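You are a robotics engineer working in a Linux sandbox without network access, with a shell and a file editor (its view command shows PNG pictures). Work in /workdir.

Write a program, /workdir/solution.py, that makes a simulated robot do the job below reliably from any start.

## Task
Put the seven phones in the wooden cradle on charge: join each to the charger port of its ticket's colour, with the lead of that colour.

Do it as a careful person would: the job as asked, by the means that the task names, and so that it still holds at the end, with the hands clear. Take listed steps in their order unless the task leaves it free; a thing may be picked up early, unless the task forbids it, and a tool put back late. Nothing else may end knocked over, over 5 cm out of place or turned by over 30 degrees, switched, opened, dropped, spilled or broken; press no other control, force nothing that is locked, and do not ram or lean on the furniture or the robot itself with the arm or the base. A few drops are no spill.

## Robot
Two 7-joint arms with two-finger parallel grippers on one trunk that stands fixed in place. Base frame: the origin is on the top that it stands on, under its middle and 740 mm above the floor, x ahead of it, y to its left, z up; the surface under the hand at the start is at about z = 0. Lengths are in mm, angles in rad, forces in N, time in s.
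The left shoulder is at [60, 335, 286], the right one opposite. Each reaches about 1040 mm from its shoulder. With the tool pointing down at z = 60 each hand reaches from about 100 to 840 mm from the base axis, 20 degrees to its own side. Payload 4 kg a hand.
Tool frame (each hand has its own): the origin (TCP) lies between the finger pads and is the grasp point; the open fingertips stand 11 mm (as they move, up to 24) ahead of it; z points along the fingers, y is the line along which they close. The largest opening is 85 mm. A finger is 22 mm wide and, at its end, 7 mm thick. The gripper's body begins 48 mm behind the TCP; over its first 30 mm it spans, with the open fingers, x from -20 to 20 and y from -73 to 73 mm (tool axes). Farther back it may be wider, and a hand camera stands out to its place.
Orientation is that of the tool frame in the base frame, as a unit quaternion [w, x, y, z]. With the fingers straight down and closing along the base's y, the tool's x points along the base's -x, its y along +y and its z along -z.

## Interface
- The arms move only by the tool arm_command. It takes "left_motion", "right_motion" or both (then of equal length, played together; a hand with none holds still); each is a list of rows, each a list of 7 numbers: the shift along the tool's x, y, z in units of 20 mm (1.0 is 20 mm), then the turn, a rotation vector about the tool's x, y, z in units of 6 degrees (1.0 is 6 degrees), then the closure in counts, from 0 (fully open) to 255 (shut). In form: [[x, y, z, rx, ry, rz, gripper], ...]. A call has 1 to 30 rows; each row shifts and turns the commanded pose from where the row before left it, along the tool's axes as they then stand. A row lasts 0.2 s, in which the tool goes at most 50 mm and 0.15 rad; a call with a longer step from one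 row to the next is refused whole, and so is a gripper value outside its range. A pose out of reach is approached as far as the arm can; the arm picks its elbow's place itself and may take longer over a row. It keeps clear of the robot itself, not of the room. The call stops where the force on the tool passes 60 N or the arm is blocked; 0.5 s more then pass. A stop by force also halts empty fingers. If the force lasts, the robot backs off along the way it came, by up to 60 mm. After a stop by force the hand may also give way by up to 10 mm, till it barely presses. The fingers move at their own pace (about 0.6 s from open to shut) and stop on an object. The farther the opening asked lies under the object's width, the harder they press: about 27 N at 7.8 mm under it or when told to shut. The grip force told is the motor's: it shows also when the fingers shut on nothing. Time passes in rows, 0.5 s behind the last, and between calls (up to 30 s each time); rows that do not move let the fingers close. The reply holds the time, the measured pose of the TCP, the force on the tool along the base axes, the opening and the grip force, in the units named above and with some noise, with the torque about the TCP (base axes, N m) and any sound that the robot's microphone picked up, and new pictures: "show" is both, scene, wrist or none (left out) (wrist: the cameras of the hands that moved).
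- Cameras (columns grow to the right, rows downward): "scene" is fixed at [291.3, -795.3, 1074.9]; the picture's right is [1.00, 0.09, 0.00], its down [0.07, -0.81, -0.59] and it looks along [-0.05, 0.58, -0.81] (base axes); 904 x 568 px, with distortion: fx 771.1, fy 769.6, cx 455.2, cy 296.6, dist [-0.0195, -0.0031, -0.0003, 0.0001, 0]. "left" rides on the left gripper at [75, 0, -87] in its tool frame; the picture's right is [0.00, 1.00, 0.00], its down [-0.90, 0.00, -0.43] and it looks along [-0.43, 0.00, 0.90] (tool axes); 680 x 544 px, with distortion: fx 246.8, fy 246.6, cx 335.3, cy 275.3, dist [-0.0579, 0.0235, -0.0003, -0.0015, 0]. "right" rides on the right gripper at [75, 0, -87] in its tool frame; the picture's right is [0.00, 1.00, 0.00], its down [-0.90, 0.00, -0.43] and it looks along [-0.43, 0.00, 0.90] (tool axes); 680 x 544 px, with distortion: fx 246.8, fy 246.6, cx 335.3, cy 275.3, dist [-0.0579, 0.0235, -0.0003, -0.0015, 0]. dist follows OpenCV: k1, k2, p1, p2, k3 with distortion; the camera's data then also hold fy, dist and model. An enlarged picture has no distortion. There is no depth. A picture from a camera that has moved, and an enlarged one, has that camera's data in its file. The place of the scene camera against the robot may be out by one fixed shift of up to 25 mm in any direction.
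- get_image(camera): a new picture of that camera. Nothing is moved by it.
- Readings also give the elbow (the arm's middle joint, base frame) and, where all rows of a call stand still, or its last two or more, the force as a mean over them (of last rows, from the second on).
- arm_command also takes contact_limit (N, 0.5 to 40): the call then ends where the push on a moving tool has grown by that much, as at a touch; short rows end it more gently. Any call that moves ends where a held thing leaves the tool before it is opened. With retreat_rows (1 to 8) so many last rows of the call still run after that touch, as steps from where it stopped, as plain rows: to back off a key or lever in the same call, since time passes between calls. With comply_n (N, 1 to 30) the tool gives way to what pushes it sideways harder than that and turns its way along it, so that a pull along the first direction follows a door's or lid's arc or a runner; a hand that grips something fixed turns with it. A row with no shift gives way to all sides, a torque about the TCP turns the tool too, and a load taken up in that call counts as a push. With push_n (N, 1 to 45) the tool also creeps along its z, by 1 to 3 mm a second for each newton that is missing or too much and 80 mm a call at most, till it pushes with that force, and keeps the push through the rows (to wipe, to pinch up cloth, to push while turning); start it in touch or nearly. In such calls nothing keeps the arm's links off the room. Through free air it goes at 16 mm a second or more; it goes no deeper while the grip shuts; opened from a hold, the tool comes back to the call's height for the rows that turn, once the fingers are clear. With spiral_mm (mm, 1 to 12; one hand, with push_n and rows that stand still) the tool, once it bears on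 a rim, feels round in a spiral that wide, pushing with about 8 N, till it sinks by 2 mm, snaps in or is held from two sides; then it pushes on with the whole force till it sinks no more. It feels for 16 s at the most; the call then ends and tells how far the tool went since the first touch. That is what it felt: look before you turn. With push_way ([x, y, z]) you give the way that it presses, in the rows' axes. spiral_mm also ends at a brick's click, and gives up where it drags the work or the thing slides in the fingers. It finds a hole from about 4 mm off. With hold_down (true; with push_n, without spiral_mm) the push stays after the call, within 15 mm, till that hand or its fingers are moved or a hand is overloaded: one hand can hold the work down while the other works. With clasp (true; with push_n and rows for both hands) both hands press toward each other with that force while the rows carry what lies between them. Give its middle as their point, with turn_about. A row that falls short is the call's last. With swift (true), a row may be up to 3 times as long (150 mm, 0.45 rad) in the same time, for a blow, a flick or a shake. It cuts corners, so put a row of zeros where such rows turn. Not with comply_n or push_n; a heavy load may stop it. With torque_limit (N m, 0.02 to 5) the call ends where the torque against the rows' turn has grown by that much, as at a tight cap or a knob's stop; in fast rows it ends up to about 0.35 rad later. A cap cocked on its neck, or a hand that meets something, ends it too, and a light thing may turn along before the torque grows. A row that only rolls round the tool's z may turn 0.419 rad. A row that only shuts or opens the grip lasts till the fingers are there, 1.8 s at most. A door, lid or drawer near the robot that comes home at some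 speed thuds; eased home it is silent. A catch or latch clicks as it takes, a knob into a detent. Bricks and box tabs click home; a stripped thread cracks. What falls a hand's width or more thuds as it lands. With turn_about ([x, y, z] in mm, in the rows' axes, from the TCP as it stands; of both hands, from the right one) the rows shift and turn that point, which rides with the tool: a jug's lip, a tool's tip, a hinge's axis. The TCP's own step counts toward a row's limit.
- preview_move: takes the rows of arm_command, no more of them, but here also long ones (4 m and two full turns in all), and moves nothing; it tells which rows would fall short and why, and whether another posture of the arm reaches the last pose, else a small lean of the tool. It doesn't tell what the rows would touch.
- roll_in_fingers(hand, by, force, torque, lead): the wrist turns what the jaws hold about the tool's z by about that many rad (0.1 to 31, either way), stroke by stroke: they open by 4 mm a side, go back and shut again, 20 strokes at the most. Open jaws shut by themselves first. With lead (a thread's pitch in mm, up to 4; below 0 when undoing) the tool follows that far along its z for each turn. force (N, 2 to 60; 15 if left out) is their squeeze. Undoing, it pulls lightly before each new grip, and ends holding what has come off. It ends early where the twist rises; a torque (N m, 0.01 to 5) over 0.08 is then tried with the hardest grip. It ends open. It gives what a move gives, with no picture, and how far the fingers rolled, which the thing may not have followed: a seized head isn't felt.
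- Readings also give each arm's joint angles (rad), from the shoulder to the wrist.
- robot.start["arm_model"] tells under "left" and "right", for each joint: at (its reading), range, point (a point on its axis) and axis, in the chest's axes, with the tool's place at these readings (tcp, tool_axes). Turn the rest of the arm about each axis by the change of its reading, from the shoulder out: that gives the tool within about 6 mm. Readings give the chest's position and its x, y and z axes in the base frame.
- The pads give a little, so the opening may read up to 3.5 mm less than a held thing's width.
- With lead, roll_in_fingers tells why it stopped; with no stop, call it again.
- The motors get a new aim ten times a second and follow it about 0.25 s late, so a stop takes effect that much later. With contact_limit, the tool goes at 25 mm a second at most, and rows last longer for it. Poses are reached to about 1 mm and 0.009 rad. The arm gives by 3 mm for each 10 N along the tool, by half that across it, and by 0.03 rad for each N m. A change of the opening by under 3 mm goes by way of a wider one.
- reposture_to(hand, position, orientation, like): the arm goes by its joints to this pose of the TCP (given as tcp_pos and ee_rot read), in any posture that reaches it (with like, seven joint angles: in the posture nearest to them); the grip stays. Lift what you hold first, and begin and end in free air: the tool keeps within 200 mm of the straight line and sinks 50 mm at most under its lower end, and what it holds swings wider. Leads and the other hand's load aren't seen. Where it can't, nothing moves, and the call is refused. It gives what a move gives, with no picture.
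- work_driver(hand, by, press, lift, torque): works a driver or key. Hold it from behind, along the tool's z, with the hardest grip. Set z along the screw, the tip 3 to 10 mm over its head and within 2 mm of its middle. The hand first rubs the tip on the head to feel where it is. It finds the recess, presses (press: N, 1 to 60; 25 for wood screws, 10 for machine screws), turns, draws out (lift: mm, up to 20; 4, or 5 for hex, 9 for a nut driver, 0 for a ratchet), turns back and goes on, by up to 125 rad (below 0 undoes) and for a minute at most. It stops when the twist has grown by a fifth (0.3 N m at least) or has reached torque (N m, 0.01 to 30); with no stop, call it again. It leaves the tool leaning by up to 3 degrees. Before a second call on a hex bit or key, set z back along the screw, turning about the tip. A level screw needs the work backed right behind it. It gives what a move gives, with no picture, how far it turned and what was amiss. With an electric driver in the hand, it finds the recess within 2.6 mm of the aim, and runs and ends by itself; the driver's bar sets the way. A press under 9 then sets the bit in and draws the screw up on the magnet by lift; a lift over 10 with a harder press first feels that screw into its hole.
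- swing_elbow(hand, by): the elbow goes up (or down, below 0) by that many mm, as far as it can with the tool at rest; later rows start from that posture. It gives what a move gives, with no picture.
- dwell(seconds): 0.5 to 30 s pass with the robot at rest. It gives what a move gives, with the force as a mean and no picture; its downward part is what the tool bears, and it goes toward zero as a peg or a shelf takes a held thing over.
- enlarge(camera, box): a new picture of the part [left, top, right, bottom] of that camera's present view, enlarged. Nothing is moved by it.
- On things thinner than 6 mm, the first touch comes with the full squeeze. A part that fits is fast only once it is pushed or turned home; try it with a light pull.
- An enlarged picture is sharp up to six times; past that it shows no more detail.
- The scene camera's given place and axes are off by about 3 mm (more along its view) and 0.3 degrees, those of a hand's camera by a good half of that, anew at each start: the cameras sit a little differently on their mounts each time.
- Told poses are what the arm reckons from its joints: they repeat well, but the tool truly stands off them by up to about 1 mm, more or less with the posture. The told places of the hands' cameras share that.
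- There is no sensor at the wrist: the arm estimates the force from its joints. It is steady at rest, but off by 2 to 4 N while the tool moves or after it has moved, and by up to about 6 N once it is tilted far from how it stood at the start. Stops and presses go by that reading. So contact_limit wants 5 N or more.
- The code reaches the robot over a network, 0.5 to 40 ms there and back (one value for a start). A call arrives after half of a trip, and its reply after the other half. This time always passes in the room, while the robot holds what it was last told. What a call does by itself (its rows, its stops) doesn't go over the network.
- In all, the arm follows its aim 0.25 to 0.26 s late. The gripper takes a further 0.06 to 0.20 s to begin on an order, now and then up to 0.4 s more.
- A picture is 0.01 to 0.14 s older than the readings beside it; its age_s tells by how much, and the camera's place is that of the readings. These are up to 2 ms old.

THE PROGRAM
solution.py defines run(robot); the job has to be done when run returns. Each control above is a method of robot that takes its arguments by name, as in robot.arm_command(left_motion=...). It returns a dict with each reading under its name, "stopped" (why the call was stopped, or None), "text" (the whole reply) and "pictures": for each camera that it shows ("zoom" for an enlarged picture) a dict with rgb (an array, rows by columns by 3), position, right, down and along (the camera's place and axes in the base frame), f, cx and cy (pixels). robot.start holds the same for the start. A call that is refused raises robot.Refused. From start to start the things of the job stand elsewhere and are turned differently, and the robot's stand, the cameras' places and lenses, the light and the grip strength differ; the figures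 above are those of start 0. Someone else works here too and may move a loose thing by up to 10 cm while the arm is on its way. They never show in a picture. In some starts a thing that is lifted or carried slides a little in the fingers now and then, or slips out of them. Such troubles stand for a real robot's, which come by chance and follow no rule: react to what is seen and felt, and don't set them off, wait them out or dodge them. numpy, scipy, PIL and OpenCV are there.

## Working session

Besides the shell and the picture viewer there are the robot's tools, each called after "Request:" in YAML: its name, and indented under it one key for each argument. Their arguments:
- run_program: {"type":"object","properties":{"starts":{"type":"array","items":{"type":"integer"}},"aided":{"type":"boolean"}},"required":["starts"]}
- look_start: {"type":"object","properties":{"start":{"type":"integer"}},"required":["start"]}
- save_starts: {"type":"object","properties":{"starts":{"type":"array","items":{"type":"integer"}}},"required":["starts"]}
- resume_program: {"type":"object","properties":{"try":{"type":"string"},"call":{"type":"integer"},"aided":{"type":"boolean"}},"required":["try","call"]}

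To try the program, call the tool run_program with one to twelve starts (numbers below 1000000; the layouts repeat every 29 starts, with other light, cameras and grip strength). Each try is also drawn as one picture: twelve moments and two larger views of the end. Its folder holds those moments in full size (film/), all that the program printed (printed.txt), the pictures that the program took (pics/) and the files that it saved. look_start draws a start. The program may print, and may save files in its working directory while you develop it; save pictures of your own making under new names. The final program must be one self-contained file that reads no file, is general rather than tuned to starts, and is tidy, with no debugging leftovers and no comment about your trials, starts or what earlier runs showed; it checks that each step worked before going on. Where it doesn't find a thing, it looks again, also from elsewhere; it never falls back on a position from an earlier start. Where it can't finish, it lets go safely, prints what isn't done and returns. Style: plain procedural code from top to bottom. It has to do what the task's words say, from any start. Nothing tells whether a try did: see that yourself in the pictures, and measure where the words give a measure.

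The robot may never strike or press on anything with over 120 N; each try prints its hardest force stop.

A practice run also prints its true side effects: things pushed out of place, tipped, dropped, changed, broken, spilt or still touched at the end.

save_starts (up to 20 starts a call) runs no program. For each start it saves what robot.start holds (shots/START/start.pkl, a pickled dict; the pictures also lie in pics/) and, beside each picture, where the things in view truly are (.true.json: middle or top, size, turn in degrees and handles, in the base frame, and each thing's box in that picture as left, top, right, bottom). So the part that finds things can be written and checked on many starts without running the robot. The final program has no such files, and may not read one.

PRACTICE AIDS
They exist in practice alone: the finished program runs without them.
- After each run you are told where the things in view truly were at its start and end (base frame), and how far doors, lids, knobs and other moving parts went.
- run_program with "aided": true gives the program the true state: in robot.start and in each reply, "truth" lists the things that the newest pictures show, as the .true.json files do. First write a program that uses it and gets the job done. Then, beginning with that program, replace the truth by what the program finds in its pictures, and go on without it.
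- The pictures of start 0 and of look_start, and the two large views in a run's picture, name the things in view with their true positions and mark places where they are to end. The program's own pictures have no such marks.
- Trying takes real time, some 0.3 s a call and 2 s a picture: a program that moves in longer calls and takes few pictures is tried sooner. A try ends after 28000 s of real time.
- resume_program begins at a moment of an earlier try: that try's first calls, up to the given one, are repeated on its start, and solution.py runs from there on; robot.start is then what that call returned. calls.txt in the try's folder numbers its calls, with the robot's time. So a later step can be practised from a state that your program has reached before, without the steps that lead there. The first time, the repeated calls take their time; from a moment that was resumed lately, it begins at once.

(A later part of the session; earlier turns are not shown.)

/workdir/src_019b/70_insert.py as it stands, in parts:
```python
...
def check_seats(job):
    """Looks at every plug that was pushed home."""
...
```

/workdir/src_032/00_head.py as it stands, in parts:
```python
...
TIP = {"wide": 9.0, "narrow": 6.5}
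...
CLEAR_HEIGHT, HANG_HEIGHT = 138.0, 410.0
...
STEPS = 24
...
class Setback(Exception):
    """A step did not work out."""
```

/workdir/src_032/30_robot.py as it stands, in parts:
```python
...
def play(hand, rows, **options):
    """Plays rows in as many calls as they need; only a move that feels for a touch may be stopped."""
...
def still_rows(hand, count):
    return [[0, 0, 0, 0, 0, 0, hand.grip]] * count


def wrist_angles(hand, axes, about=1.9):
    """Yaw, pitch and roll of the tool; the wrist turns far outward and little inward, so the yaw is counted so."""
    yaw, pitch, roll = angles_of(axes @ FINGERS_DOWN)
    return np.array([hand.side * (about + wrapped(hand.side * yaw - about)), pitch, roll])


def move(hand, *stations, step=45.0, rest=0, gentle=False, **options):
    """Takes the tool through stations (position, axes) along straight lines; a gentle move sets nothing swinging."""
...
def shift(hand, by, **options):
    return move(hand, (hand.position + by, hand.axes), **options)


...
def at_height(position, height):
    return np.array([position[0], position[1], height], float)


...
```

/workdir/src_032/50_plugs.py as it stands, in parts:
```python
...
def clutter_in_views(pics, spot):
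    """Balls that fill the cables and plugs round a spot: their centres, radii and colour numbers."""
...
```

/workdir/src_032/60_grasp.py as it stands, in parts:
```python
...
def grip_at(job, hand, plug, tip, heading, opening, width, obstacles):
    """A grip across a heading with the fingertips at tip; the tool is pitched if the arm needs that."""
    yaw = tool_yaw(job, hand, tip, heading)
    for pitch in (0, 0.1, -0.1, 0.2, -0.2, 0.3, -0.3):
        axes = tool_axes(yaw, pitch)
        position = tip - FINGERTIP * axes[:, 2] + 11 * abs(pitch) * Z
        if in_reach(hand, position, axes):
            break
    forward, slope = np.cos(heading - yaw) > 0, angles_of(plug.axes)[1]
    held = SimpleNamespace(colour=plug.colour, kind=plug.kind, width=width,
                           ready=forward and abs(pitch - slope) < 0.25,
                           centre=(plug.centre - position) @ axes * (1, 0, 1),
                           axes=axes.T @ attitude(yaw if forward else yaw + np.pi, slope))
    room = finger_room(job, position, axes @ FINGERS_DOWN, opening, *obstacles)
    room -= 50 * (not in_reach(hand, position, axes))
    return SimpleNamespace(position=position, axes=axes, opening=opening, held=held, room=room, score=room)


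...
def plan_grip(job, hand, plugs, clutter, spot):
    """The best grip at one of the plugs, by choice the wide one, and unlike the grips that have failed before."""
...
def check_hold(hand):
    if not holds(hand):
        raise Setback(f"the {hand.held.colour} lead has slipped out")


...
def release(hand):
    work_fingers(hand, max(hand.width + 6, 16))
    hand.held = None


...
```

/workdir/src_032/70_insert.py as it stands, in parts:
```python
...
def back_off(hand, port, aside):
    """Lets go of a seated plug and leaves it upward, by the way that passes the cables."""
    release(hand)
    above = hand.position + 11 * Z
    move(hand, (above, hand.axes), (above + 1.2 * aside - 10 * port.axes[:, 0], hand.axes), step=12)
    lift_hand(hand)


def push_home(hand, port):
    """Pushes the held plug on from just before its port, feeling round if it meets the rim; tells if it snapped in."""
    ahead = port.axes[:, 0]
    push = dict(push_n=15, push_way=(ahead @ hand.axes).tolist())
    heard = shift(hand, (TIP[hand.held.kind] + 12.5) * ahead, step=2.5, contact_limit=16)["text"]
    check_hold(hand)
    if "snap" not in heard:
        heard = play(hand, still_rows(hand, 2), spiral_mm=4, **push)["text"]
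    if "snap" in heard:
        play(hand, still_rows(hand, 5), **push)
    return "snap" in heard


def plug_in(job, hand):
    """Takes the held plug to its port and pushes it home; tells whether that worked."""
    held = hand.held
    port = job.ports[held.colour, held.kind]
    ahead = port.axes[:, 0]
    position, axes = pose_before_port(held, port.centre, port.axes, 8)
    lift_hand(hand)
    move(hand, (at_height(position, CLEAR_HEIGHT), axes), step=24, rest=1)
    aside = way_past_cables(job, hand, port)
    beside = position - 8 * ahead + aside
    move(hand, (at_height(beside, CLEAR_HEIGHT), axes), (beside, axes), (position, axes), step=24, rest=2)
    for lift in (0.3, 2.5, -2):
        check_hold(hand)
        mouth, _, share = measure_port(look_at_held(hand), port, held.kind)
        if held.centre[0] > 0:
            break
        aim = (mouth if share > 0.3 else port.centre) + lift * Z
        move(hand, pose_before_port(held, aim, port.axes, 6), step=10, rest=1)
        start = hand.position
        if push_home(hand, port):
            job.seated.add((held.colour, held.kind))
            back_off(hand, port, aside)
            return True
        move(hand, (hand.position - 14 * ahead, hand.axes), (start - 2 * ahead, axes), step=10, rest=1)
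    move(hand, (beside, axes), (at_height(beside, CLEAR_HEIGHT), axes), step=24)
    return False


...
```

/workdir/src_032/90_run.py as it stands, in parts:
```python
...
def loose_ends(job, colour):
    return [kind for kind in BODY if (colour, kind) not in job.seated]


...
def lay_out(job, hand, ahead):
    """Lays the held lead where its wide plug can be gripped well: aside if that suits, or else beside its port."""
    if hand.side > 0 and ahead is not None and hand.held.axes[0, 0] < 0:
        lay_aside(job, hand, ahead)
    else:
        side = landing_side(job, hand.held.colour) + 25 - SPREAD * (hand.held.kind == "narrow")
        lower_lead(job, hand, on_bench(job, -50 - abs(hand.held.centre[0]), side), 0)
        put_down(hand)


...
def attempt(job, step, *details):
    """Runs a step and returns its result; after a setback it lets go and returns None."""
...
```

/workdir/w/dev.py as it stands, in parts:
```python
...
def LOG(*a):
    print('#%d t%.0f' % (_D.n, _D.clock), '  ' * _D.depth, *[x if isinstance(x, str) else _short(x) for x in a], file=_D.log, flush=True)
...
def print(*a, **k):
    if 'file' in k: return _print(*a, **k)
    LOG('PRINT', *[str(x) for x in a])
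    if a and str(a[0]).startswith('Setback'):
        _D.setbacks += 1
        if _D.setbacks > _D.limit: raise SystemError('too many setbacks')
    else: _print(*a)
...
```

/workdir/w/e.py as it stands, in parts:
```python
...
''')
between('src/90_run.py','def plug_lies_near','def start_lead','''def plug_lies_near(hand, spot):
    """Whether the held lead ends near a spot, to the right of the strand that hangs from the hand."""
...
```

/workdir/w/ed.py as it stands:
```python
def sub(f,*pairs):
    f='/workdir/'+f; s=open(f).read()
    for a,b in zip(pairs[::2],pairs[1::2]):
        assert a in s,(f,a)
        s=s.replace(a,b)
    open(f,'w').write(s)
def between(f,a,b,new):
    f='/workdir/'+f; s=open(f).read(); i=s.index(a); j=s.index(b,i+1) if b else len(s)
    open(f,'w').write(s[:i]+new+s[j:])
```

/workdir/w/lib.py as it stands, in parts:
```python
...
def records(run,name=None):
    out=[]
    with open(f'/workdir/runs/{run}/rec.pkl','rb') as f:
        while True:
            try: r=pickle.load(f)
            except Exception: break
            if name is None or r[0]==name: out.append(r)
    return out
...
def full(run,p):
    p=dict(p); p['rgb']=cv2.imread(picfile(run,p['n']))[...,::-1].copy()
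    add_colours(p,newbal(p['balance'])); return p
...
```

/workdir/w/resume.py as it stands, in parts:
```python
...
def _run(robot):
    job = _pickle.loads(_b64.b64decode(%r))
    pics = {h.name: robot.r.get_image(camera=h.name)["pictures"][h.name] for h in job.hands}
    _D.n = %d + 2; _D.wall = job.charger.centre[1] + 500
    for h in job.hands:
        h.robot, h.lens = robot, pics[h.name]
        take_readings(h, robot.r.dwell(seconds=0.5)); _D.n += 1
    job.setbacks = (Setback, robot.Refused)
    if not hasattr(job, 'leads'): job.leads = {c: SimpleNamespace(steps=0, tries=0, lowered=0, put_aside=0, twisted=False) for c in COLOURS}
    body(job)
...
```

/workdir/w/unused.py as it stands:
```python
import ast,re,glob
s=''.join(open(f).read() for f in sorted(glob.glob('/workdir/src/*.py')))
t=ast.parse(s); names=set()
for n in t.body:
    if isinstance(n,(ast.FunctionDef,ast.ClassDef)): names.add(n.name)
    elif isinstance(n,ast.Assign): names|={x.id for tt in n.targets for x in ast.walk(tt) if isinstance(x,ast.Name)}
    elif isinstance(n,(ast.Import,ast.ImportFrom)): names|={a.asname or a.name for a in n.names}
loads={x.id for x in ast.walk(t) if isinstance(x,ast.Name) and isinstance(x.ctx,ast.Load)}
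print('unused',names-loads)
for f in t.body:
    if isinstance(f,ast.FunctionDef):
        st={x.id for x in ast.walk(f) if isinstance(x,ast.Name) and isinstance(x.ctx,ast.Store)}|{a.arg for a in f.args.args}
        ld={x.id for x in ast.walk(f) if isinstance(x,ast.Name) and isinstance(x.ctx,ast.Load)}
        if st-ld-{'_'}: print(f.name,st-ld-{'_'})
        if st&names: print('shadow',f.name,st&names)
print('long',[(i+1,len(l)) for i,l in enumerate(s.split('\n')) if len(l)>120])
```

```bash
cd /workdir && python3 - <<'E'
import sys; sys.path.insert(0,'w')
from ed import *
sub('src/60_grasp.py','for pitch in (0, 0.1, -0.1, 0.2, -0.2, 0.3, -0.3):','for pitch in sorted(np.linspace(0.5, -0.5, 11).round(1), key=abs):',
'room=room, score=room)','room=room, score=room - 8 * max(abs(pitch) - 0.3, 0))')
E
sed -n '/^def grip_at/,/^def grips_on_body/p' src/60_grasp.py | tail -8
cat > w/t_pitch.py <<'E'
from lib import *
for run,calls in (('032_start167',(427,441)),('032_start156',(388,394,421,427,454))):
    R=records(run); seen={r[2]:r for r in R if r[0]=='plugs_in_views'}
    for name,n0,n1,a,r in R:
        if name!='plan_grip' or n1 not in calls: continue
        s=seen[n1]; spot=s[3][3]; P=[full(run,p) for p in s[3][1]]
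        g=plan_grip(a[0],a[1],s[4],clutter_in_views(P,spot),spot)
        print(run[9:],n1,'->',g and (g.held.kind,g.held.width,g.held.ready,'%.1f room %.1f'%(g.score,g.room),wrist_angles(a[1],g.axes)))
old,new=[],[]
for run in sorted(os.path.basename(r) for p in ('031','032') for r in glob.glob(f'/workdir/runs/{p}_start*')):
    R=records(run); mouths={}
    for name,n0,n1,a,r in R:
        if name=='measure_port' and r[2]>0.3: mouths[tuple(a[1].centre.round(1))]=r[0]
        if name=='seat_gap' and r[2]>0.3 and tuple(a[1].centre.round(1)) in mouths:
            m=mouths[tuple(a[1].centre.round(1))]; old.append((a[3]=='wide',r[0])); new.append((a[3]=='wide',r[0]+(m-a[1].centre)@a[1].axes[:,0]))
for g in (np.array(old),np.array(new)):
    for w in (1,0): x=g[g[:,0]==w,1]; print(w,len(x),'mean %.2f sd %.2f min %.1f max %.1f'%(x.mean(),x.std(),x.min(),x.max()))
E
cd w && python3 t_pitch.py
```

```text
                           centre=(plug.centre - position) @ axes * (1, 0, 1),
                           axes=axes.T @ attitude(yaw if forward else yaw + np.pi, slope))
    room = finger_room(job, position, axes @ FINGERS_DOWN, opening, *obstacles)
    room -= 50 * (not in_reach(hand, position, axes))
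    return SimpleNamespace(position=position, axes=axes, opening=opening, held=held, room=room, score=room - 8 * max(abs(pitch) - 0.3, 0))


def grips_on_body(job, hand, plug, clutter):
167 427 -> ('narrow', np.float64(12.5), np.False_, '1.6 room 2.5', array([-1.01, -0.5 ,  0.  ]))
167 441 -> ('narrow', np.float64(12.5), np.False_, '1.6 room 2.5', array([-1.01, -0.5 ,  0.  ]))
156 388 -> None
156 394 -> ('narrow', 3.6, False, '1.9 room 2.5', array([ 0.88, -0.  ,  0.  ]))
156 421 -> ('wide', 3.6, False, '1.5 room 1.8', array([2.03, 0.5 , 0.  ]))
156 427 -> ('narrow', 3.6, False, '1.8 room 2.5', array([ 1.65, -0.  ,  0.  ]))
156 454 -> ('wide', np.float64(16.0), np.False_, '3.5 room 2.5', array([2.1, 0.5, 0. ]))
1 168 mean -0.43 sd 0.88 min -3.2 max 1.2
0 168 mean -0.95 sd 0.81 min -5.2 max 0.6
1 168 mean -0.82 sd 0.67 min -2.5 max 0.7
0 168 mean -0.64 sd 0.64 min -2.7 max 2.4
```

```bash
cd /workdir && python3 - <<'E'
import sys; sys.path.insert(0,'w')
from ed import *
sub('src/60_grasp.py','''    return SimpleNamespace(position=position, axes=axes, opening=opening, held=held, room=room, score=room - 8 * max(abs(pitch) - 0.3, 0))
''','''    score = room - 8 * max(abs(pitch) - 0.3, 0)
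    return SimpleNamespace(position=position, axes=axes, opening=opening, held=held, room=room, score=score)
''')
sub('src/90_run.py','''    """Lays the held lead where its wide plug can be gripped well: aside if that suits, or else beside its port."""
    if hand.side > 0 and ahead is not None and hand.held.axes[0, 0] < 0:
''','''    """Lays the held lead where its wide plug can be gripped well: aside, or beside its port.

    It goes beside its port where aside does not suit, and now and then anyway, so that a bad lie is not repeated.
    """
    if hand.side > 0 and ahead is not None and hand.held.axes[0, 0] < 0 and job.leads[hand.held.colour].steps % 5:
''')
E
python3 w/unused.py; grep -E "work_on red|>start_lead|>lay_out" runs/032_start156/log.txt | awk '{print $1,$3,$4}' | tr '\n' ';' | cut -c1-700
cat > w/b4.py <<'E'
def body(job):
    for _ in range(4):
        if loose_ends(job, 'purple'): attempt(job, work_on, 'purple')
    LOG('pop', [h.heard_pop for h in job.hands])
E
python3 w/resume.py 032_start167 414 w/b4.py
```

```text
unused {'run'}
long []
#80 >start_lead yellow;#163 >start_lead blue;#218 >start_lead white;#267 >work_on red;#295 >work_on red;#322 >work_on red;#328 >start_lead red;#338 >lay_out left;#349 >work_on red;#355 >start_lead red;#365 >lay_out left;#376 >work_on red;#382 >start_lead red;#398 >lay_out left;#409 >work_on red;#415 >start_lead red;#431 >lay_out left;#442 >work_on red;#448 >start_lead red;#464 >lay_out left;#475 >work_on red;#481 >start_lead red;#511 >work_on red;#538 >start_lead purple;#596 >start_lead orange;#653 >start_lead green;#672 >lay_out left;#690 >start_lead green;#712 >lay_out left;#729 >start_lead green;#748 >lay_out left;#766 >start_lead green;#776 >lay_out left;#793 >start_lead green;
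1453 solution.py
job from way_past_cables 406
```

Request:
resume_program:
  try: "032_start167"
  call: 414

```text
start 167: the program ran to its end; ended at 1000 s after 143 calls; force stops 0; side effects: none; picture: runs/033_start167/film.png
truly, at the start (base frame, mm): blue charging lead middle [219.0, 22.0, 2.0]; blue wide plug middle [316.0, 26.0, 4.0], turned -99.0 degrees; blue narrow plug middle [309.0, -13.0, 4.0], turned -99.0 degrees; yellow charging lead middle [142.0, 131.0, 2.0]; yellow wide plug middle [230.0, 172.0, 4.0], turned -77.0 degrees; yellow narrow plug middle [239.0, 133.0, 4.0], turned -77.0 degrees; red charging lead middle [217.0, 101.0, 2.0]; red wide plug middle [314.0, 127.0, 4.0], turned -97.0 degrees; red narrow plug middle [308.0, 88.0, 4.0], turned -97.0 degrees; white charging lead middle [233.0, -178.0, 2.0]; white wide plug middle [315.0, -126.0, 4.0], turned -69.0 degrees; white narrow plug middle [329.0, -164.0, 4.0], turned -69.0 degrees; green charging lead middle [219.0, -239.0, 2.0]; green wide plug middle [310.0, -204.0, 4.0], turned -82.0 degrees; green narrow plug middle [315.0, -244.0, 4.0], turned -82.0 degrees; purple charging lead middle [200.0, -70.0, 2.0]
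truly, at the end (base frame, mm): blue charging lead middle [295.0, 108.0, 50.0]; blue wide plug middle [339.0, 30.0, 26.0], turned -90.0 degrees; blue narrow plug middle [408.0, 158.0, 73.0], turned -90.0 degrees; yellow charging lead middle [301.0, 53.0, 29.0]; yellow wide plug middle [338.0, 80.0, 26.0], turned -90.0 degrees; yellow narrow plug middle [408.0, 82.0, 73.0], turned -90.0 degrees; red charging lead middle [295.0, -33.0, 71.0]; red wide plug middle [339.0, -70.0, 26.0], turned -90.0 degrees; red narrow plug middle [408.0, 6.0, 73.0], turned -90.0 degrees; white charging lead middle [295.0, -57.0, 28.0]; white wide plug middle [339.0, -20.0, 26.0], turned -90.0 degrees; white narrow plug middle [408.0, -70.0, 73.0], turned -90.0 degrees; purple charging lead middle [292.0, -190.0, 30.0]; purple wide plug middle [339.0, -120.0, 26.0], turned -90.0 degrees; purple narrow plug middle [407.0, -222.0, 73.0], turned -90.0 degrees; orange charging lead middle [247.0, -322.0, 2.0]
```

```bash
cd /workdir && python3 w/lg.py 033_start167 414 600 | cut -c1-190
```

```text
#418 >work_on purple
#424 >start_lead purple
#424 guesses_on = (<purple narrow [232.7 -246.2 3.] ypr[-60. -0. 0.] s1.00>, <purple wide [338.7 -116.2 3.] ypr[0. -0. 0.] s0.85>)
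#431 seen = (<purple narrow [235.5 -248.7 4.4] ypr[-58. 0.9 2.3] s0.73>)
#431 plan_grip = <[239. -254.2 27.2] ypr[58. -28.6 0.] o19.5 held=<purple narrow w12.5 rFalse [-5.9 -0. 24.4] ypr[0. 28.6 -0.]> room=2.5 s1.60>
#437 seen = (<purple wide [339.7 -121.2 26.7] ypr[-0.2 -0.6 -2.7] s0.62>)
#437 plan_grip = <[334.7 -121.2 45.9] ypr[0.2 -0. 0.] o23.3 held=<purple wide w16.0 rTrue [-5. 0. 19.2] ypr[0. -0.6 0.]> room=2.5 s7.20>
#439 move right [334.5 -120.8 45.8] F [0.2 -0.1 -1.1] w 23.50
#440 picked w 15.90
#441 move right [334.3 -120.9 50.5] F [5.6 3.4 -20.7] w 15.90
#442 move right [335.9 -119.4 96.2] F [-0.2 1.1 0.] w 0.0 STOP the held thing left the tool
#442 PRINT Setback: STOP the held thing left the tool; the commanded pose is now the measured one
#444 >work_on purple
#451 >start_lead purple
#451 guesses_on = (<purple wide [337.7 -117.2 3.] ypr[6. -0. 0.] s0.98>, <purple narrow [234.7 -249.2 3.] ypr[-60. -0. 0.] s1.00>)
#458 seen = (<purple wide [334.2 -121.4 22.0] ypr[0.8 11.8 0.8] s0.57>)
#458 plan_grip = <[329.2 -121.5 41.2] ypr[-0.8 -0. 0.] o23.1 held=<purple wide w16.0 rTrue [-5. 0. 19.2] ypr[0. 11.8 -0.]> room=2.5 s7.20>
#460 move right [329.5 -121.4 41.2] F [0.8 -1.2 -0.1] w 22.70
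#461 picked w 15.90
#462 move right [327.9 -121.7 48.7] F [-1.5 0.2 -13.] w 15.9 heard: pop
#470 plug_lies_near = True
#472 way_past_cables = [0. 0. 0.]
#474 held <purple wide w16.0 rTrue [-5.0 0.1 19.0] ypr[0. 11.8 -0.]> pic474
#474 port = ([351.2 -121.0 26.], 0.79)
#476 move right [339.3 -121.1 45.4] F [-7.4 0.1 2.] w 15.90
#477 move right [339.8 -120. 47.4] F [-7.9 -1. -2.6] w 15.9 the right tool went since the first touch: [0.4, 1.5, 2.0]
#479 held <purple wide w16.0 rTrue [-4.9 0.0 19.0] ypr[0. 11.8 -0.]> pic479
#479 port = ([351.0 -120.7 26.], 0.65)
#481 move right [339.8 -121.5 47.4] F [-7.5 0.3 3.1] w 15.90
#482 move right [339.9 -128.1 44.6] F [-8.2 -1.9 7.6] w 15.9 the right tool went since the first touch: [0.3, -6.7, -2.9]
#484 held <purple wide w16.0 rTrue [-4.8 0.2 19.0] ypr[0. 11.8 -0.]> pic484
#484 port = ([351.0 -120.6 26.], 0.72)
#486 move right [339.7 -120.9 44.2] F [-7. 0.7 2.1] w 15.90
#487 move right [341.5 -120.1 52.5] F [-10.5 -0.6 -1.4] w 15.9 the right tool went since the first touch: [1.9, 0.7, 8.3]
#489 plug_in = False
#489 free_strip = 235.53
#489 >lay_out right 235.53
#498 move right [296.6 -171.3 40.6] F [0.5 -1.9 -0.5] w 15.9 STOP limit
#500 >work_on purple
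#507 >start_lead purple
#507 guesses_on = (<purple wide [297.7 -168.2 3.] ypr[-12. -0. 0.] s1.00>, <purple narrow [296.7 -229.2 3.] ypr[-12. -0. 0.] s1.00>)
#514 seen = (<purple narrow [299.0 -228.6 3.8] ypr[-9.3 -0.4 -2.7] s0.86>, <purple wide [299.3 -168.2 6.2] ypr[-10.7 -8.7 1.2] s0.75>)
#514 plan_grip = <[294.4 -167.3 25.4] ypr[10.7 -0. 0.] o23.1 held=<purple wide w16.0 rTrue [-5. 0. 19.2] ypr[0. -8.7 0.]> room=2.5 s7.20>
#516 move right [295.3 -167. 25.4] F [1.2 -0.1 0.2] w 23.50
#517 picked w 15.90
#526 plug_lies_near = True
#528 way_past_cables = [0. 0. 0.]
#530 held <purple wide w16.0 rTrue [-3.8 0.3 19.3] ypr[0. -8.7 0.]> pic530
#530 port = ([352.1 -121.0 26.], 0.81)
#532 move right [334.4 -121.2 45.2] F [-12.8 0.7 4.6] w 15.9 heard: snap
#533 move right [334.4 -121.2 45.2] F [-15.1 1.2 3.8] w 15.90
#536 plug_in = True
#536 >work_on purple
#536 >finish_lead purple narrow
#542 seen = (<purple narrow [267.9 -237.5 4.2] ypr[-41. -0.5 -0.9] s0.81>)
#542 plan_grip = <[268.7 -236.2 26.4] ypr[41. -11.5 -0.] o19.5 held=<purple narrow w12.5 rTrue [-4.9 -0. 22.9] ypr[-0. 11.5 0.]> room=1.1 s3.68>
#544 move right [269. -236.1 26.3] F [1.5 -1.4 -0.9] w 20.00
#545 picked w 12.40
#548 way_past_cables = [0. 0. 0.]
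#550 held <purple narrow w12.5 rTrue [-4.9 0.0 22.8] ypr[-0. 11.5 0.]> pic550
#550 port = ([421.2 -223.0 72.5], 0.90)
#552 move right [410.2 -223.3 95.8] F [-9.7 0.2 0.] w 12.4 heard: snap
#553 move right [410.6 -223.3 95.9] F [-14.8 2. 3.] w 12.40
#556 plug_in = True
#556 pop (False, True)
#556 END real 577.8 cpu 16.64
```

```bash
cd /workdir && python3 - <<'E'
import sys; sys.path.insert(0,'w')
from ed import *
sub('src/70_insert.py','''        start = hand.position
        if push_home(hand, port):
            job.seated.add((held.colour, held.kind))
            back_off(hand, port, aside)
            return True
        move(hand, (hand.position - 14 * ahead, hand.axes), (start - 2 * ahead, axes), step=10, rest=1)
''','''        start, doubts = hand.position, len(job.doubtful)
        job.doubtful.add((held.colour, held.kind))
        if push_home(hand, port):
            job.seated.add((held.colour, held.kind))
            back_off(hand, port, aside)
            return True
        move(hand, (hand.position - 14 * ahead, hand.axes), (start - 2 * ahead, axes), step=10, rest=1)
''')
between('src/70_insert.py','def push_home(','def plug_in(','''def push_home(hand, port):
    """Pushes the held plug on from just before its port, feeling round if it meets the rim; tells if it snapped in.

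    If it did not, it is drawn back.
    """
    ahead, start, axes = port.axes[:, 0], hand.position, hand.axes
    push = dict(push_n=15, push_way=(ahead @ axes).tolist())
    heard = shift(hand, (TIP[hand.held.kind] + 12.5) * ahead, step=2.5, contact_limit=16)["text"]
    check_hold(hand)
    if "snap" not in heard:
        heard = play(hand, still_rows(hand, 2), spiral_mm=4, **push)["text"]
    if "snap" in heard:
        play(hand, still_rows(hand, 5), **push)
    else:
        move(hand, (hand.position - 14 * ahead, hand.axes), (start - 2 * ahead, axes), step=10, rest=1)
    check_hold(hand)
    return "snap" in heard


''')
between('src/70_insert.py','        start, doubts = hand.position','    move(hand, (beside, axes), (at_height(beside, CLEAR_HEIGHT), axes), step=24)','''        try:
            snapped = push_home(hand, port)
        except Setback:
            # The plug may have stayed in its port, so it is looked for there first.
            job.seated.add((held.colour, held.kind))
            hand.doubts_seats = True
            raise
        if snapped:
            job.seated.add((held.colour, held.kind))
            back_off(hand, port, aside)
            return True
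''')
for f in ('30_robot','70_insert','90_run'): sub(f'src/{f}.py','heard_pop','doubts_seats')
E
python3 w/unused.py; sed -n '/^def plug_in/,/^def unplug/p' src/70_insert.py; grep -n "doubts_seats" src/*.py; sed -i 's/h.robot, h.lens = robot, pics\[h.name\]/h.robot, h.lens, h.doubts_seats = robot, pics[h.name], False/' w/resume.py
cat > w/b4.py <<'E'
def body(job):
    global push_home
    job.seated.add(('purple', 'wide'))
    real, plan = push_home, {('purple', 'narrow'): 10.0, ('orange', 'wide'): 11.0, ('green', 'narrow'): 0.0}
    def push_home(hand, port):
        key = hand.held.colour, hand.held.kind
        if key not in plan: return real(hand, port)
        LOG('INJECT', key)
        shift(hand, plan.pop(key) * port.axes[:, 0], step=2.5, contact_limit=16)
        release(hand)
        raise Setback('injected loss')
    order = ['purple', 'orange', 'green']
    while waiting := [colour for colour in order if loose_ends(job, colour) and job.leads[colour].steps < STEPS]:
        attempt(job, work_on, waiting[0])
        if any(hand.doubts_seats for hand in job.hands):
            for hand in job.hands: hand.doubts_seats = False
            for key in [k for k in job.seated if k[0] == waiting[0]]: attempt(job, check_seat, *key)
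    LOG('checked', check_seats(job))
E
python3 w/resume.py 032_start167 414 w/b4.py
```

```text
unused {'run'}
long []
def plug_in(job, hand):
    """Takes the held plug to its port and pushes it home; tells whether that worked."""
    held = hand.held
    port = job.ports[held.colour, held.kind]
    ahead = port.axes[:, 0]
    position, axes = pose_before_port(held, port.centre, port.axes, 8)
    lift_hand(hand)
    move(hand, (at_height(position, CLEAR_HEIGHT), axes), step=24, rest=1)
    aside = way_past_cables(job, hand, port)
    beside = position - 8 * ahead + aside
    move(hand, (at_height(beside, CLEAR_HEIGHT), axes), (beside, axes), (position, axes), step=24, rest=2)
    for lift in (0.3, 2.5, -2):
        check_hold(hand)
        mouth, _, share = measure_port(look_at_held(hand), port, held.kind)
        if held.centre[0] > 0:
            break
        aim = (mouth if share > 0.3 else port.centre) + lift * Z
        move(hand, pose_before_port(held, aim, port.axes, 6), step=10, rest=1)
        try:
            snapped = push_home(hand, port)
        except Setback:
            # The plug may have stayed in its port, so it is looked for there first.
            job.seated.add((held.colour, held.kind))
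            hand.doubts_seats = True
            raise
        if snapped:
            job.seated.add((held.colour, held.kind))
            back_off(hand, port, aside)
            return True
    move(hand, (beside, axes), (at_height(beside, CLEAR_HEIGHT), axes), step=24)
    return False


def unplug(job, colour, kind):
src/30_robot.py:13:                           elbow_limit=np.inf, doubts_seats=False)
src/30_robot.py:26:    hand.doubts_seats |= "pop" in reply["text"]
src/70_insert.py:107:            hand.doubts_seats = True
src/70_insert.py:134:    hand.doubts_seats = False
src/90_run.py:153:        hand.doubts_seats = False
src/90_run.py:204:            if any(hand.doubts_seats for hand in job.hands):
1478 solution.py
job from way_past_cables 406
```

Request:
resume_program:
  try: "032_start167"
  call: 414

```text
start 167: the program ran to its end; ended at 1452 s after 483 calls; force stops 0; side effects: charge lead orange a is still touched; charge lead green is still touched; picture: runs/034_start167/film.png
truly, at the start (base frame, mm): blue charging lead middle [219.0, 22.0, 2.0]; blue wide plug middle [316.0, 26.0, 4.0], turned -99.0 degrees; blue narrow plug middle [309.0, -13.0, 4.0], turned -99.0 degrees; yellow charging lead middle [142.0, 131.0, 2.0]; yellow wide plug middle [230.0, 172.0, 4.0], turned -77.0 degrees; yellow narrow plug middle [239.0, 133.0, 4.0], turned -77.0 degrees; red charging lead middle [217.0, 101.0, 2.0]; red wide plug middle [314.0, 127.0, 4.0], turned -97.0 degrees; red narrow plug middle [308.0, 88.0, 4.0], turned -97.0 degrees; white charging lead middle [233.0, -178.0, 2.0]; white wide plug middle [315.0, -126.0, 4.0], turned -69.0 degrees; white narrow plug middle [329.0, -164.0, 4.0], turned -69.0 degrees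; green charging lead middle [219.0, -239.0, 2.0]; green wide plug middle [310.0, -204.0, 4.0], turned -82.0 degrees; green narrow plug middle [315.0, -244.0, 4.0], turned -82.0 degrees; purple charging lead middle [200.0, -70.0, 2.0]
truly, at the end (base frame, mm): blue charging lead middle [295.0, 108.0, 50.0]; blue wide plug middle [339.0, 30.0, 26.0], turned -90.0 degrees; blue narrow plug middle [408.0, 158.0, 73.0], turned -90.0 degrees; yellow charging lead middle [301.0, 53.0, 29.0]; yellow wide plug middle [338.0, 80.0, 26.0], turned -90.0 degrees; yellow narrow plug middle [408.0, 82.0, 73.0], turned -90.0 degrees; red charging lead middle [295.0, -34.0, 71.0]; red wide plug middle [339.0, -70.0, 26.0], turned -90.0 degrees; red narrow plug middle [408.0, 6.0, 73.0], turned -90.0 degrees; white charging lead middle [295.0, -57.0, 28.0]; white wide plug middle [339.0, -20.0, 26.0], turned -90.0 degrees; white narrow plug middle [408.0, -70.0, 73.0], turned -90.0 degrees; green charging lead middle [295.0, -182.0, 84.0]; green wide plug middle [339.0, -220.0, 26.0], turned -90.0 degrees; green narrow plug middle [407.0, -147.0, 74.0], turned -88.0 degrees; purple charging lead middle [291.0, -185.0, 32.0]
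too many setbacks
```

```bash
cd /workdir && python3 w/lg.py 034_start167 414 900 | grep -vE "way_past|held <|port = |w [0-9.]+$" | cut -c1-170 | head -90
```

```text
#418 >work_on purple
#418 >finish_lead purple narrow
#425 seen = ()
#425 PRINT Setback: no plug of the purple lead was found that can be gripped
#426 >work_on purple
#426 >finish_lead purple narrow
#433 guesses_on = (<purple narrow [233.7 -248.2 3.] ypr[-60. -0. 0.] s1.00>, <purple wide [338.7 -116.2 3.] ypr[0. -0. 0.] s0.85>)
#440 seen = (<purple narrow [235.7 -248.6 4.3] ypr[-58.1 1.1 -0.3] s0.67>)
#440 plan_grip = <[239.1 -254.1 27.2] ypr[58.1 -28.6 0.] o19.5 held=<purple narrow w12.5 rFalse [-5.9 -0. 24.4] ypr[0. 28.6 -0.]> room=2.5 s1.60>
#447 move right [292.5 -195.2 31.7] F [1.9 -0.1 -0.1] w 12.4 STOP limit
#449 >work_on purple
#449 >finish_lead purple narrow
#456 guesses_on = (<purple narrow [293.7 -198.2 3.] ypr[-24. -0. 0.] s1.00>, <purple wide [338.7 -115.2 3.] ypr[0. -0. 0.] s0.83>)
#463 seen = (<purple narrow [296.6 -198.6 5.5] ypr[-25.1 2.9 4.1] s0.83>)
#463 plan_grip = <[292.1 -196.5 25.7] ypr[25.1 -0. 0.] o19.9 held=<purple narrow w12.5 rTrue [-5. 0. 20.2] ypr[0. 2.9 -0.]> room=2.5 s5.20>
#472 INJECT (purple, narrow)
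#474 PRINT Setback: injected loss
#477 seat_gap purple wide (-0.50, 0.01, 0.83)
#479 seat_gap purple narrow (5.98, 0.03, 0.60)
#481 seat_gap purple narrow (5.81, 0.11, 0.57)
#483 seat_gap purple narrow (6.07, 0.00, 0.54)
#483 >unplug purple narrow
#489 unplug = right
#494 plug_in = False
#494 PRINT Setback: the narrow plug of the purple lead does not go home
#496 move right [383.9 -224. 71.9] F [2.1 -0.8 0.2] w 12.4 STOP limit
#498 >work_on purple
#498 >finish_lead purple narrow
#505 guesses_on = (<purple wide [338.7 -116.2 3.] ypr[0. -0. 0.] s0.87>)
#512 seen = ()
#512 PRINT Setback: no plug of the purple lead was found that can be gripped
#512 >work_on purple
#512 >finish_lead purple narrow
#519 guesses_on = (<purple wide [338.7 -116.2 3.] ypr[0. -0. 0.] s0.85>)
#526 seen = ()
#526 PRINT Setback: no plug of the purple lead was found that can be gripped
#526 >work_on purple
#526 >finish_lead purple narrow
#533 guesses_on = (<purple wide [338.7 -115.2 3.] ypr[0. -0. 0.] s0.85>)
#540 seen = ()
#540 PRINT Setback: no plug of the purple lead was found that can be gripped
#540 >work_on purple
#547 free_strip = 235.53
#547 >unplug purple wide
#553 move right [309.9 -121.8 45.5] F [0.9 0.5 0.5] w 15.9 heard: pop
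#554 unplug = right
#554 >lay_out right 235.53
#565 >work_on purple
#572 >start_lead purple
#572 guesses_on = (<purple wide [299.7 -171.2 3.] ypr[-6. -0. 0.] s1.00>, <purple narrow [284.7 -226.2 3.] ypr[-12. -0. 0.] s1.00>)
#579 seen = (<purple narrow [287.9 -226.1 4.7] ypr[-11.1 3.2 0.3] s0.79>, <purple wide [301.7 -170.8 4.6] ypr[-6.1 0. -0.4] s0.64>)
#579 plan_grip = <[296.7 -170.3 24.7] ypr[6.1 -0. 0.] o23.0 held=<purple wide w16.0 rTrue [-5. -0. 20.7] ypr[0. -0. 0.]> room=2.5 s7.20>
#591 plug_lies_near = True
#597 move right [335.5 -121.1 46.6] F [-9.9 -0.6 2.7] w 15.9 heard: snap
#601 plug_in = True
#601 >work_on purple
#601 >finish_lead purple narrow
#607 seen = (<purple narrow [308.8 -192.1 4.8] ypr[-15.2 2.8 4.3] s0.77>)
#607 plan_grip = <[304.0 -190.8 24.7] ypr[15.2 -0. 0.] o19.5 held=<purple narrow w12.5 rTrue [-5. -0. 21.7] ypr[0. -0. 0.]> room=2.5 s5.20>
#617 move right [404.9 -223.2 93.5] F [-8.6 1.2 0.9] w 12.4 heard: snap
#621 plug_in = True
#621 >work_on orange
#628 >start_lead orange
#628 guesses_on = (<orange wide [342.7 -326.2 3.] ypr[-12. -0. 0.] s1.00>, <orange narrow [333.7 -365.2 3.] ypr[-12. -0. 0.] s1.00>)
#635 seen = (<orange wide [345.1 -325.5 5.4] ypr[-13.2 0.3 1.2] s0.66>, <orange narrow [335.9 -364.2 5.1] ypr[-13.2 0.4 -32.] s0.62>)
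#635 plan_grip = <[340.2 -324.3 24.7] ypr[13.2 -0. 0.] o23.0 held=<orange wide w16.0 rTrue [-5. -0. 20.7] ypr[0. -0. 0.]> room=2.5 s7.20>
#647 plug_lies_near = True
#652 INJECT (orange, wide)
#654 PRINT Setback: injected loss
#657 seat_gap orange wide (6.78, 0.05, 0.95)
#659 seat_gap orange wide (6.56, 0.05, 0.98)
#661 seat_gap orange wide (6.74, 0.06, 0.96)
#661 >unplug orange wide
#667 unplug = right
#672 plug_in = False
#672 PRINT Setback: the wide plug of the orange lead does not go home
#676 >work_on orange
#683 >start_lead orange
#683 guesses_on = (<orange wide [305.7 -172.2 3.] ypr[0. -0. 0.] s1.00>, <orange narrow [286.7 -267.2 3.] ypr[-24. -0. 0.] s1.00>)
#690 seen = (<orange wide [308.6 -171.8 5.9] ypr[0.1 -6. 2.2] s0.68>)
#690 plan_grip = <[303.6 -171.9 24.7] ypr[-0.1 -0. 0.] o23.0 held=<orange wide w16.0 rTrue [-5. 0. 20.7] ypr[0. -0. 0.]> room=2.5 s7.20>
#702 plug_lies_near = True
#708 move right [334.7 -171.3 47.] F [-10.3 2.4 2.5] w 15.9 heard: snap
#712 plug_in = True
#712 >work_on orange
#712 >finish_lead orange narrow
#718 seen = (<orange narrow [278.4 -290.8 4.2] ypr[-38.7 -1.3 0.1] s0.76>)
#718 plan_grip = <[278.2 -290.6 26.4] ypr[38.7 -11.5 0.] o19.5 held=<orange narrow w12.5 rTrue [-4.9 -0. 22.9] ypr[-0. 11.5 0.]> room=2.5 s5.20>
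#728 move right [410.2 -299.4 96.5] F [-7.1 -0.9 0.5] w 12.4 heard: snap
#732 plug_in = True
```

```bash
cd /workdir && python3 w/lg.py 034_start167 732 900 | cut -c1-220 | head -150
```

```text
#732 plug_in = True
#732 >work_on green
#739 >start_lead green
#739 guesses_on = (<green wide [466.7 407.8 3.] ypr[90. -0. 0.] s1.00>, <green narrow [498.7 401.8 3.] ypr[96. -0. 0.] s1.00>)
#745 seen = (<green wide [466.0 409.1 4.2] ypr[90.8 -1.1 3.8] s0.39>, <green narrow [498.4 405.1 3.0] ypr[97.5 -0.1 0.] s0.38>)
#745 plan_grip = <[466.1 404.1 24.7] ypr[-90.8 -0. 0.] o23.0 held=<green wide w16.0 rTrue [-5. 0. 20.7] ypr[0. -0. 0.]> room=2.5 s7.20>
#747 move left [466.6 404.6 24.9] F [-0.7 0.1 -0.7] w 23.20
#748 picked w 15.90
#758 plug_lies_near = True
#761 way_past_cables = [0.2 -31.7 -0.]
#763 held <green wide w16.0 rTrue [-4.2 -0.6 21.] ypr[0. -0. 0.]> pic763
#763 port = ([349.3 -220.4 26.], 0.80)
#765 move left [330.9 -220.5 46.6] F [-13. 3.7 0.8] w 15.90
#766 move left [334. -220.3 46.6] F [-2. 0.2 0.5] w 15.9 the left tool went since the first touch: [3.0, 0.1, -0.1] | heard: snap | STOP it sank and bears again, or is held from two sides
#767 move left [335. -220.5 46.9] F [-13.9 4.5 3.8] w 15.90
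#770 plug_in = True
#770 >work_on green
#770 >finish_lead green narrow
#777 seen = (<green narrow [300.2 -328.7 3.7] ypr[-25.2 1. -0.4] s0.65>)
#777 plan_grip = <[297.8 -327.6 25.6] ypr[25.2 -5.7 -0.] o19.5 held=<green narrow w12.5 rTrue [-4.8 0. 22.3] ypr[0. 5.7 0.]> room=2.5 s5.20>
#779 move right [297.9 -327.5 25.8] F [1.2 1.4 0.] w 19.20
#780 picked w 12.40
#783 way_past_cables = [0. 0. 0.]
#785 held <green narrow w12.5 rTrue [-4.8 0.2 22.5] ypr[0. 5.7 0.]> pic785
#785 port = ([421.5 -147.1 72.5], 0.84)
#786 INJECT (green, narrow)
#787 move right [395.2 -147.8 95.5] F [1.3 -0.3 -0.8] w 12.40
#788 PRINT Setback: injected loss
#791 seat_gap green narrow (4.25, 0.00, 0.53)
#793 seat_gap green narrow (3.79, 0.01, 0.47)
#795 seat_gap green narrow (4.21, 0.02, 0.48)
#795 >unplug green narrow
#796 way_past_cables = [0. 0. 0.]
#798 move right [404. -147.5 92.] F [1.9 -1.2 -0.4] w 20.00
#800 PRINT Setback: the grip on the green lead missed
#803 seat_gap green wide (0.88, 0.01, 0.71)
#803 >work_on green
#803 >finish_lead green narrow
#810 guesses_on = (<green narrow [311.7 -186.2 3.] ypr[48. -0. 0.] s0.99>, <green wide [338.7 -222.2 3.] ypr[-6. -0. 0.] s0.93>)
#817 seen = (<green narrow [313.3 -186.3 8.9] ypr[42.6 -19.7 -6.] s0.71>)
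#817 plan_grip = <[306.0 -193.0 29.1] ypr[-42.6 -0. 0.] o16.6 held=<green narrow w12.5 rFalse [-10. 0. 20.2] ypr[0. -19.7 0.]> room=0.0 s-0.11>
#819 move right [306.1 -193.3 29.1] F [1.5 -0.4 0.3] w 16.70
#820 picked w 12.70
#824 move right [288.4 -341.6 34.1] F [0.5 -0.2 -1.2] w 12.4 STOP limit
#826 >work_on green
#826 >finish_lead green narrow
#833 guesses_on = (<green narrow [294.7 -344.2 3.] ypr[-36. -0. 0.] s1.00>, <green wide [338.7 -223.2 3.] ypr[-6. -0. 0.] s0.92>)
#840 seen = (<green narrow [297.4 -344.6 4.1] ypr[-32.8 -0.3 0.] s0.83>)
#840 plan_grip = <[295.2 -343.2 25.6] ypr[32.8 -5.7 0.] o19.5 held=<green narrow w12.5 rTrue [-4.8 0. 22.3] ypr[0. 5.7 -0.]> room=2.5 s5.20>
#842 move right [295.6 -343.1 25.7] F [0.4 1. 1.2] w 19.70
#843 picked w 12.40
#846 way_past_cables = [0. 0. 0.]
#848 held <green narrow w12.5 rTrue [-5.2 -0.6 22.1] ypr[0. 5.7 -0.]> pic848
#848 port = ([421.9 -147.4 72.5], 0.89)
#850 move right [408.2 -147.3 95.3] F [-10.2 -1. 3.5] w 12.4 heard: snap
#851 move right [408.4 -147.3 95.4] F [-15.9 -0.3 5.] w 12.40
#854 plug_in = True
#857 seat_gap blue narrow (-1.61, 0.01, 0.97)
#859 seat_gap yellow narrow (-0.99, 0.01, 0.96)
#861 seat_gap yellow wide (0.13, 0.01, 0.63)
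#863 seat_gap blue wide (0.37, 0.01, 0.64)
#865 seat_gap red narrow (-0.60, 0.01, 0.94)
#868 seat_gap white wide (-1.42, 0.01, 0.53)
#872 seat_gap red wide (-0.83, 0.01, 0.83)
#874 seat_gap white narrow (-1.62, 0.01, 0.91)
#876 seat_gap purple wide (-0.44, 0.01, 0.79)
#878 seat_gap green narrow (-0.83, 0.00, 0.94)
#880 seat_gap orange wide (5.62, 0.02, 0.71)
#882 seat_gap orange wide (5.89, 0.00, 0.57)
#884 seat_gap orange wide (5.64, 0.04, 0.73)
#884 >unplug orange wide
#886 way_past_cables = [0.0 -9.7 -0.]
#888 move right [335.5 -170.8 45.9] F [1. 0.1 1.4] w 23.50
#889 picked w 15.90
#890 move right [310.3 -171.2 45.7] F [1.1 0.5 0.5] w 15.9 heard: pop
#891 unplug = right
#894 way_past_cables = [0.0 -11.2 -0.]
#896 held <orange wide rTrue w16.0 [1.1 0.0 20.] ypr[0. -0. 0.]> pic896
#896 port = ([351.6 -171.1 26.], 0.79)
#897 plug_in = False
#897 PRINT Setback: the wide plug of the orange lead does not go home
#897 END real 1075.0 cpu 50.64
```

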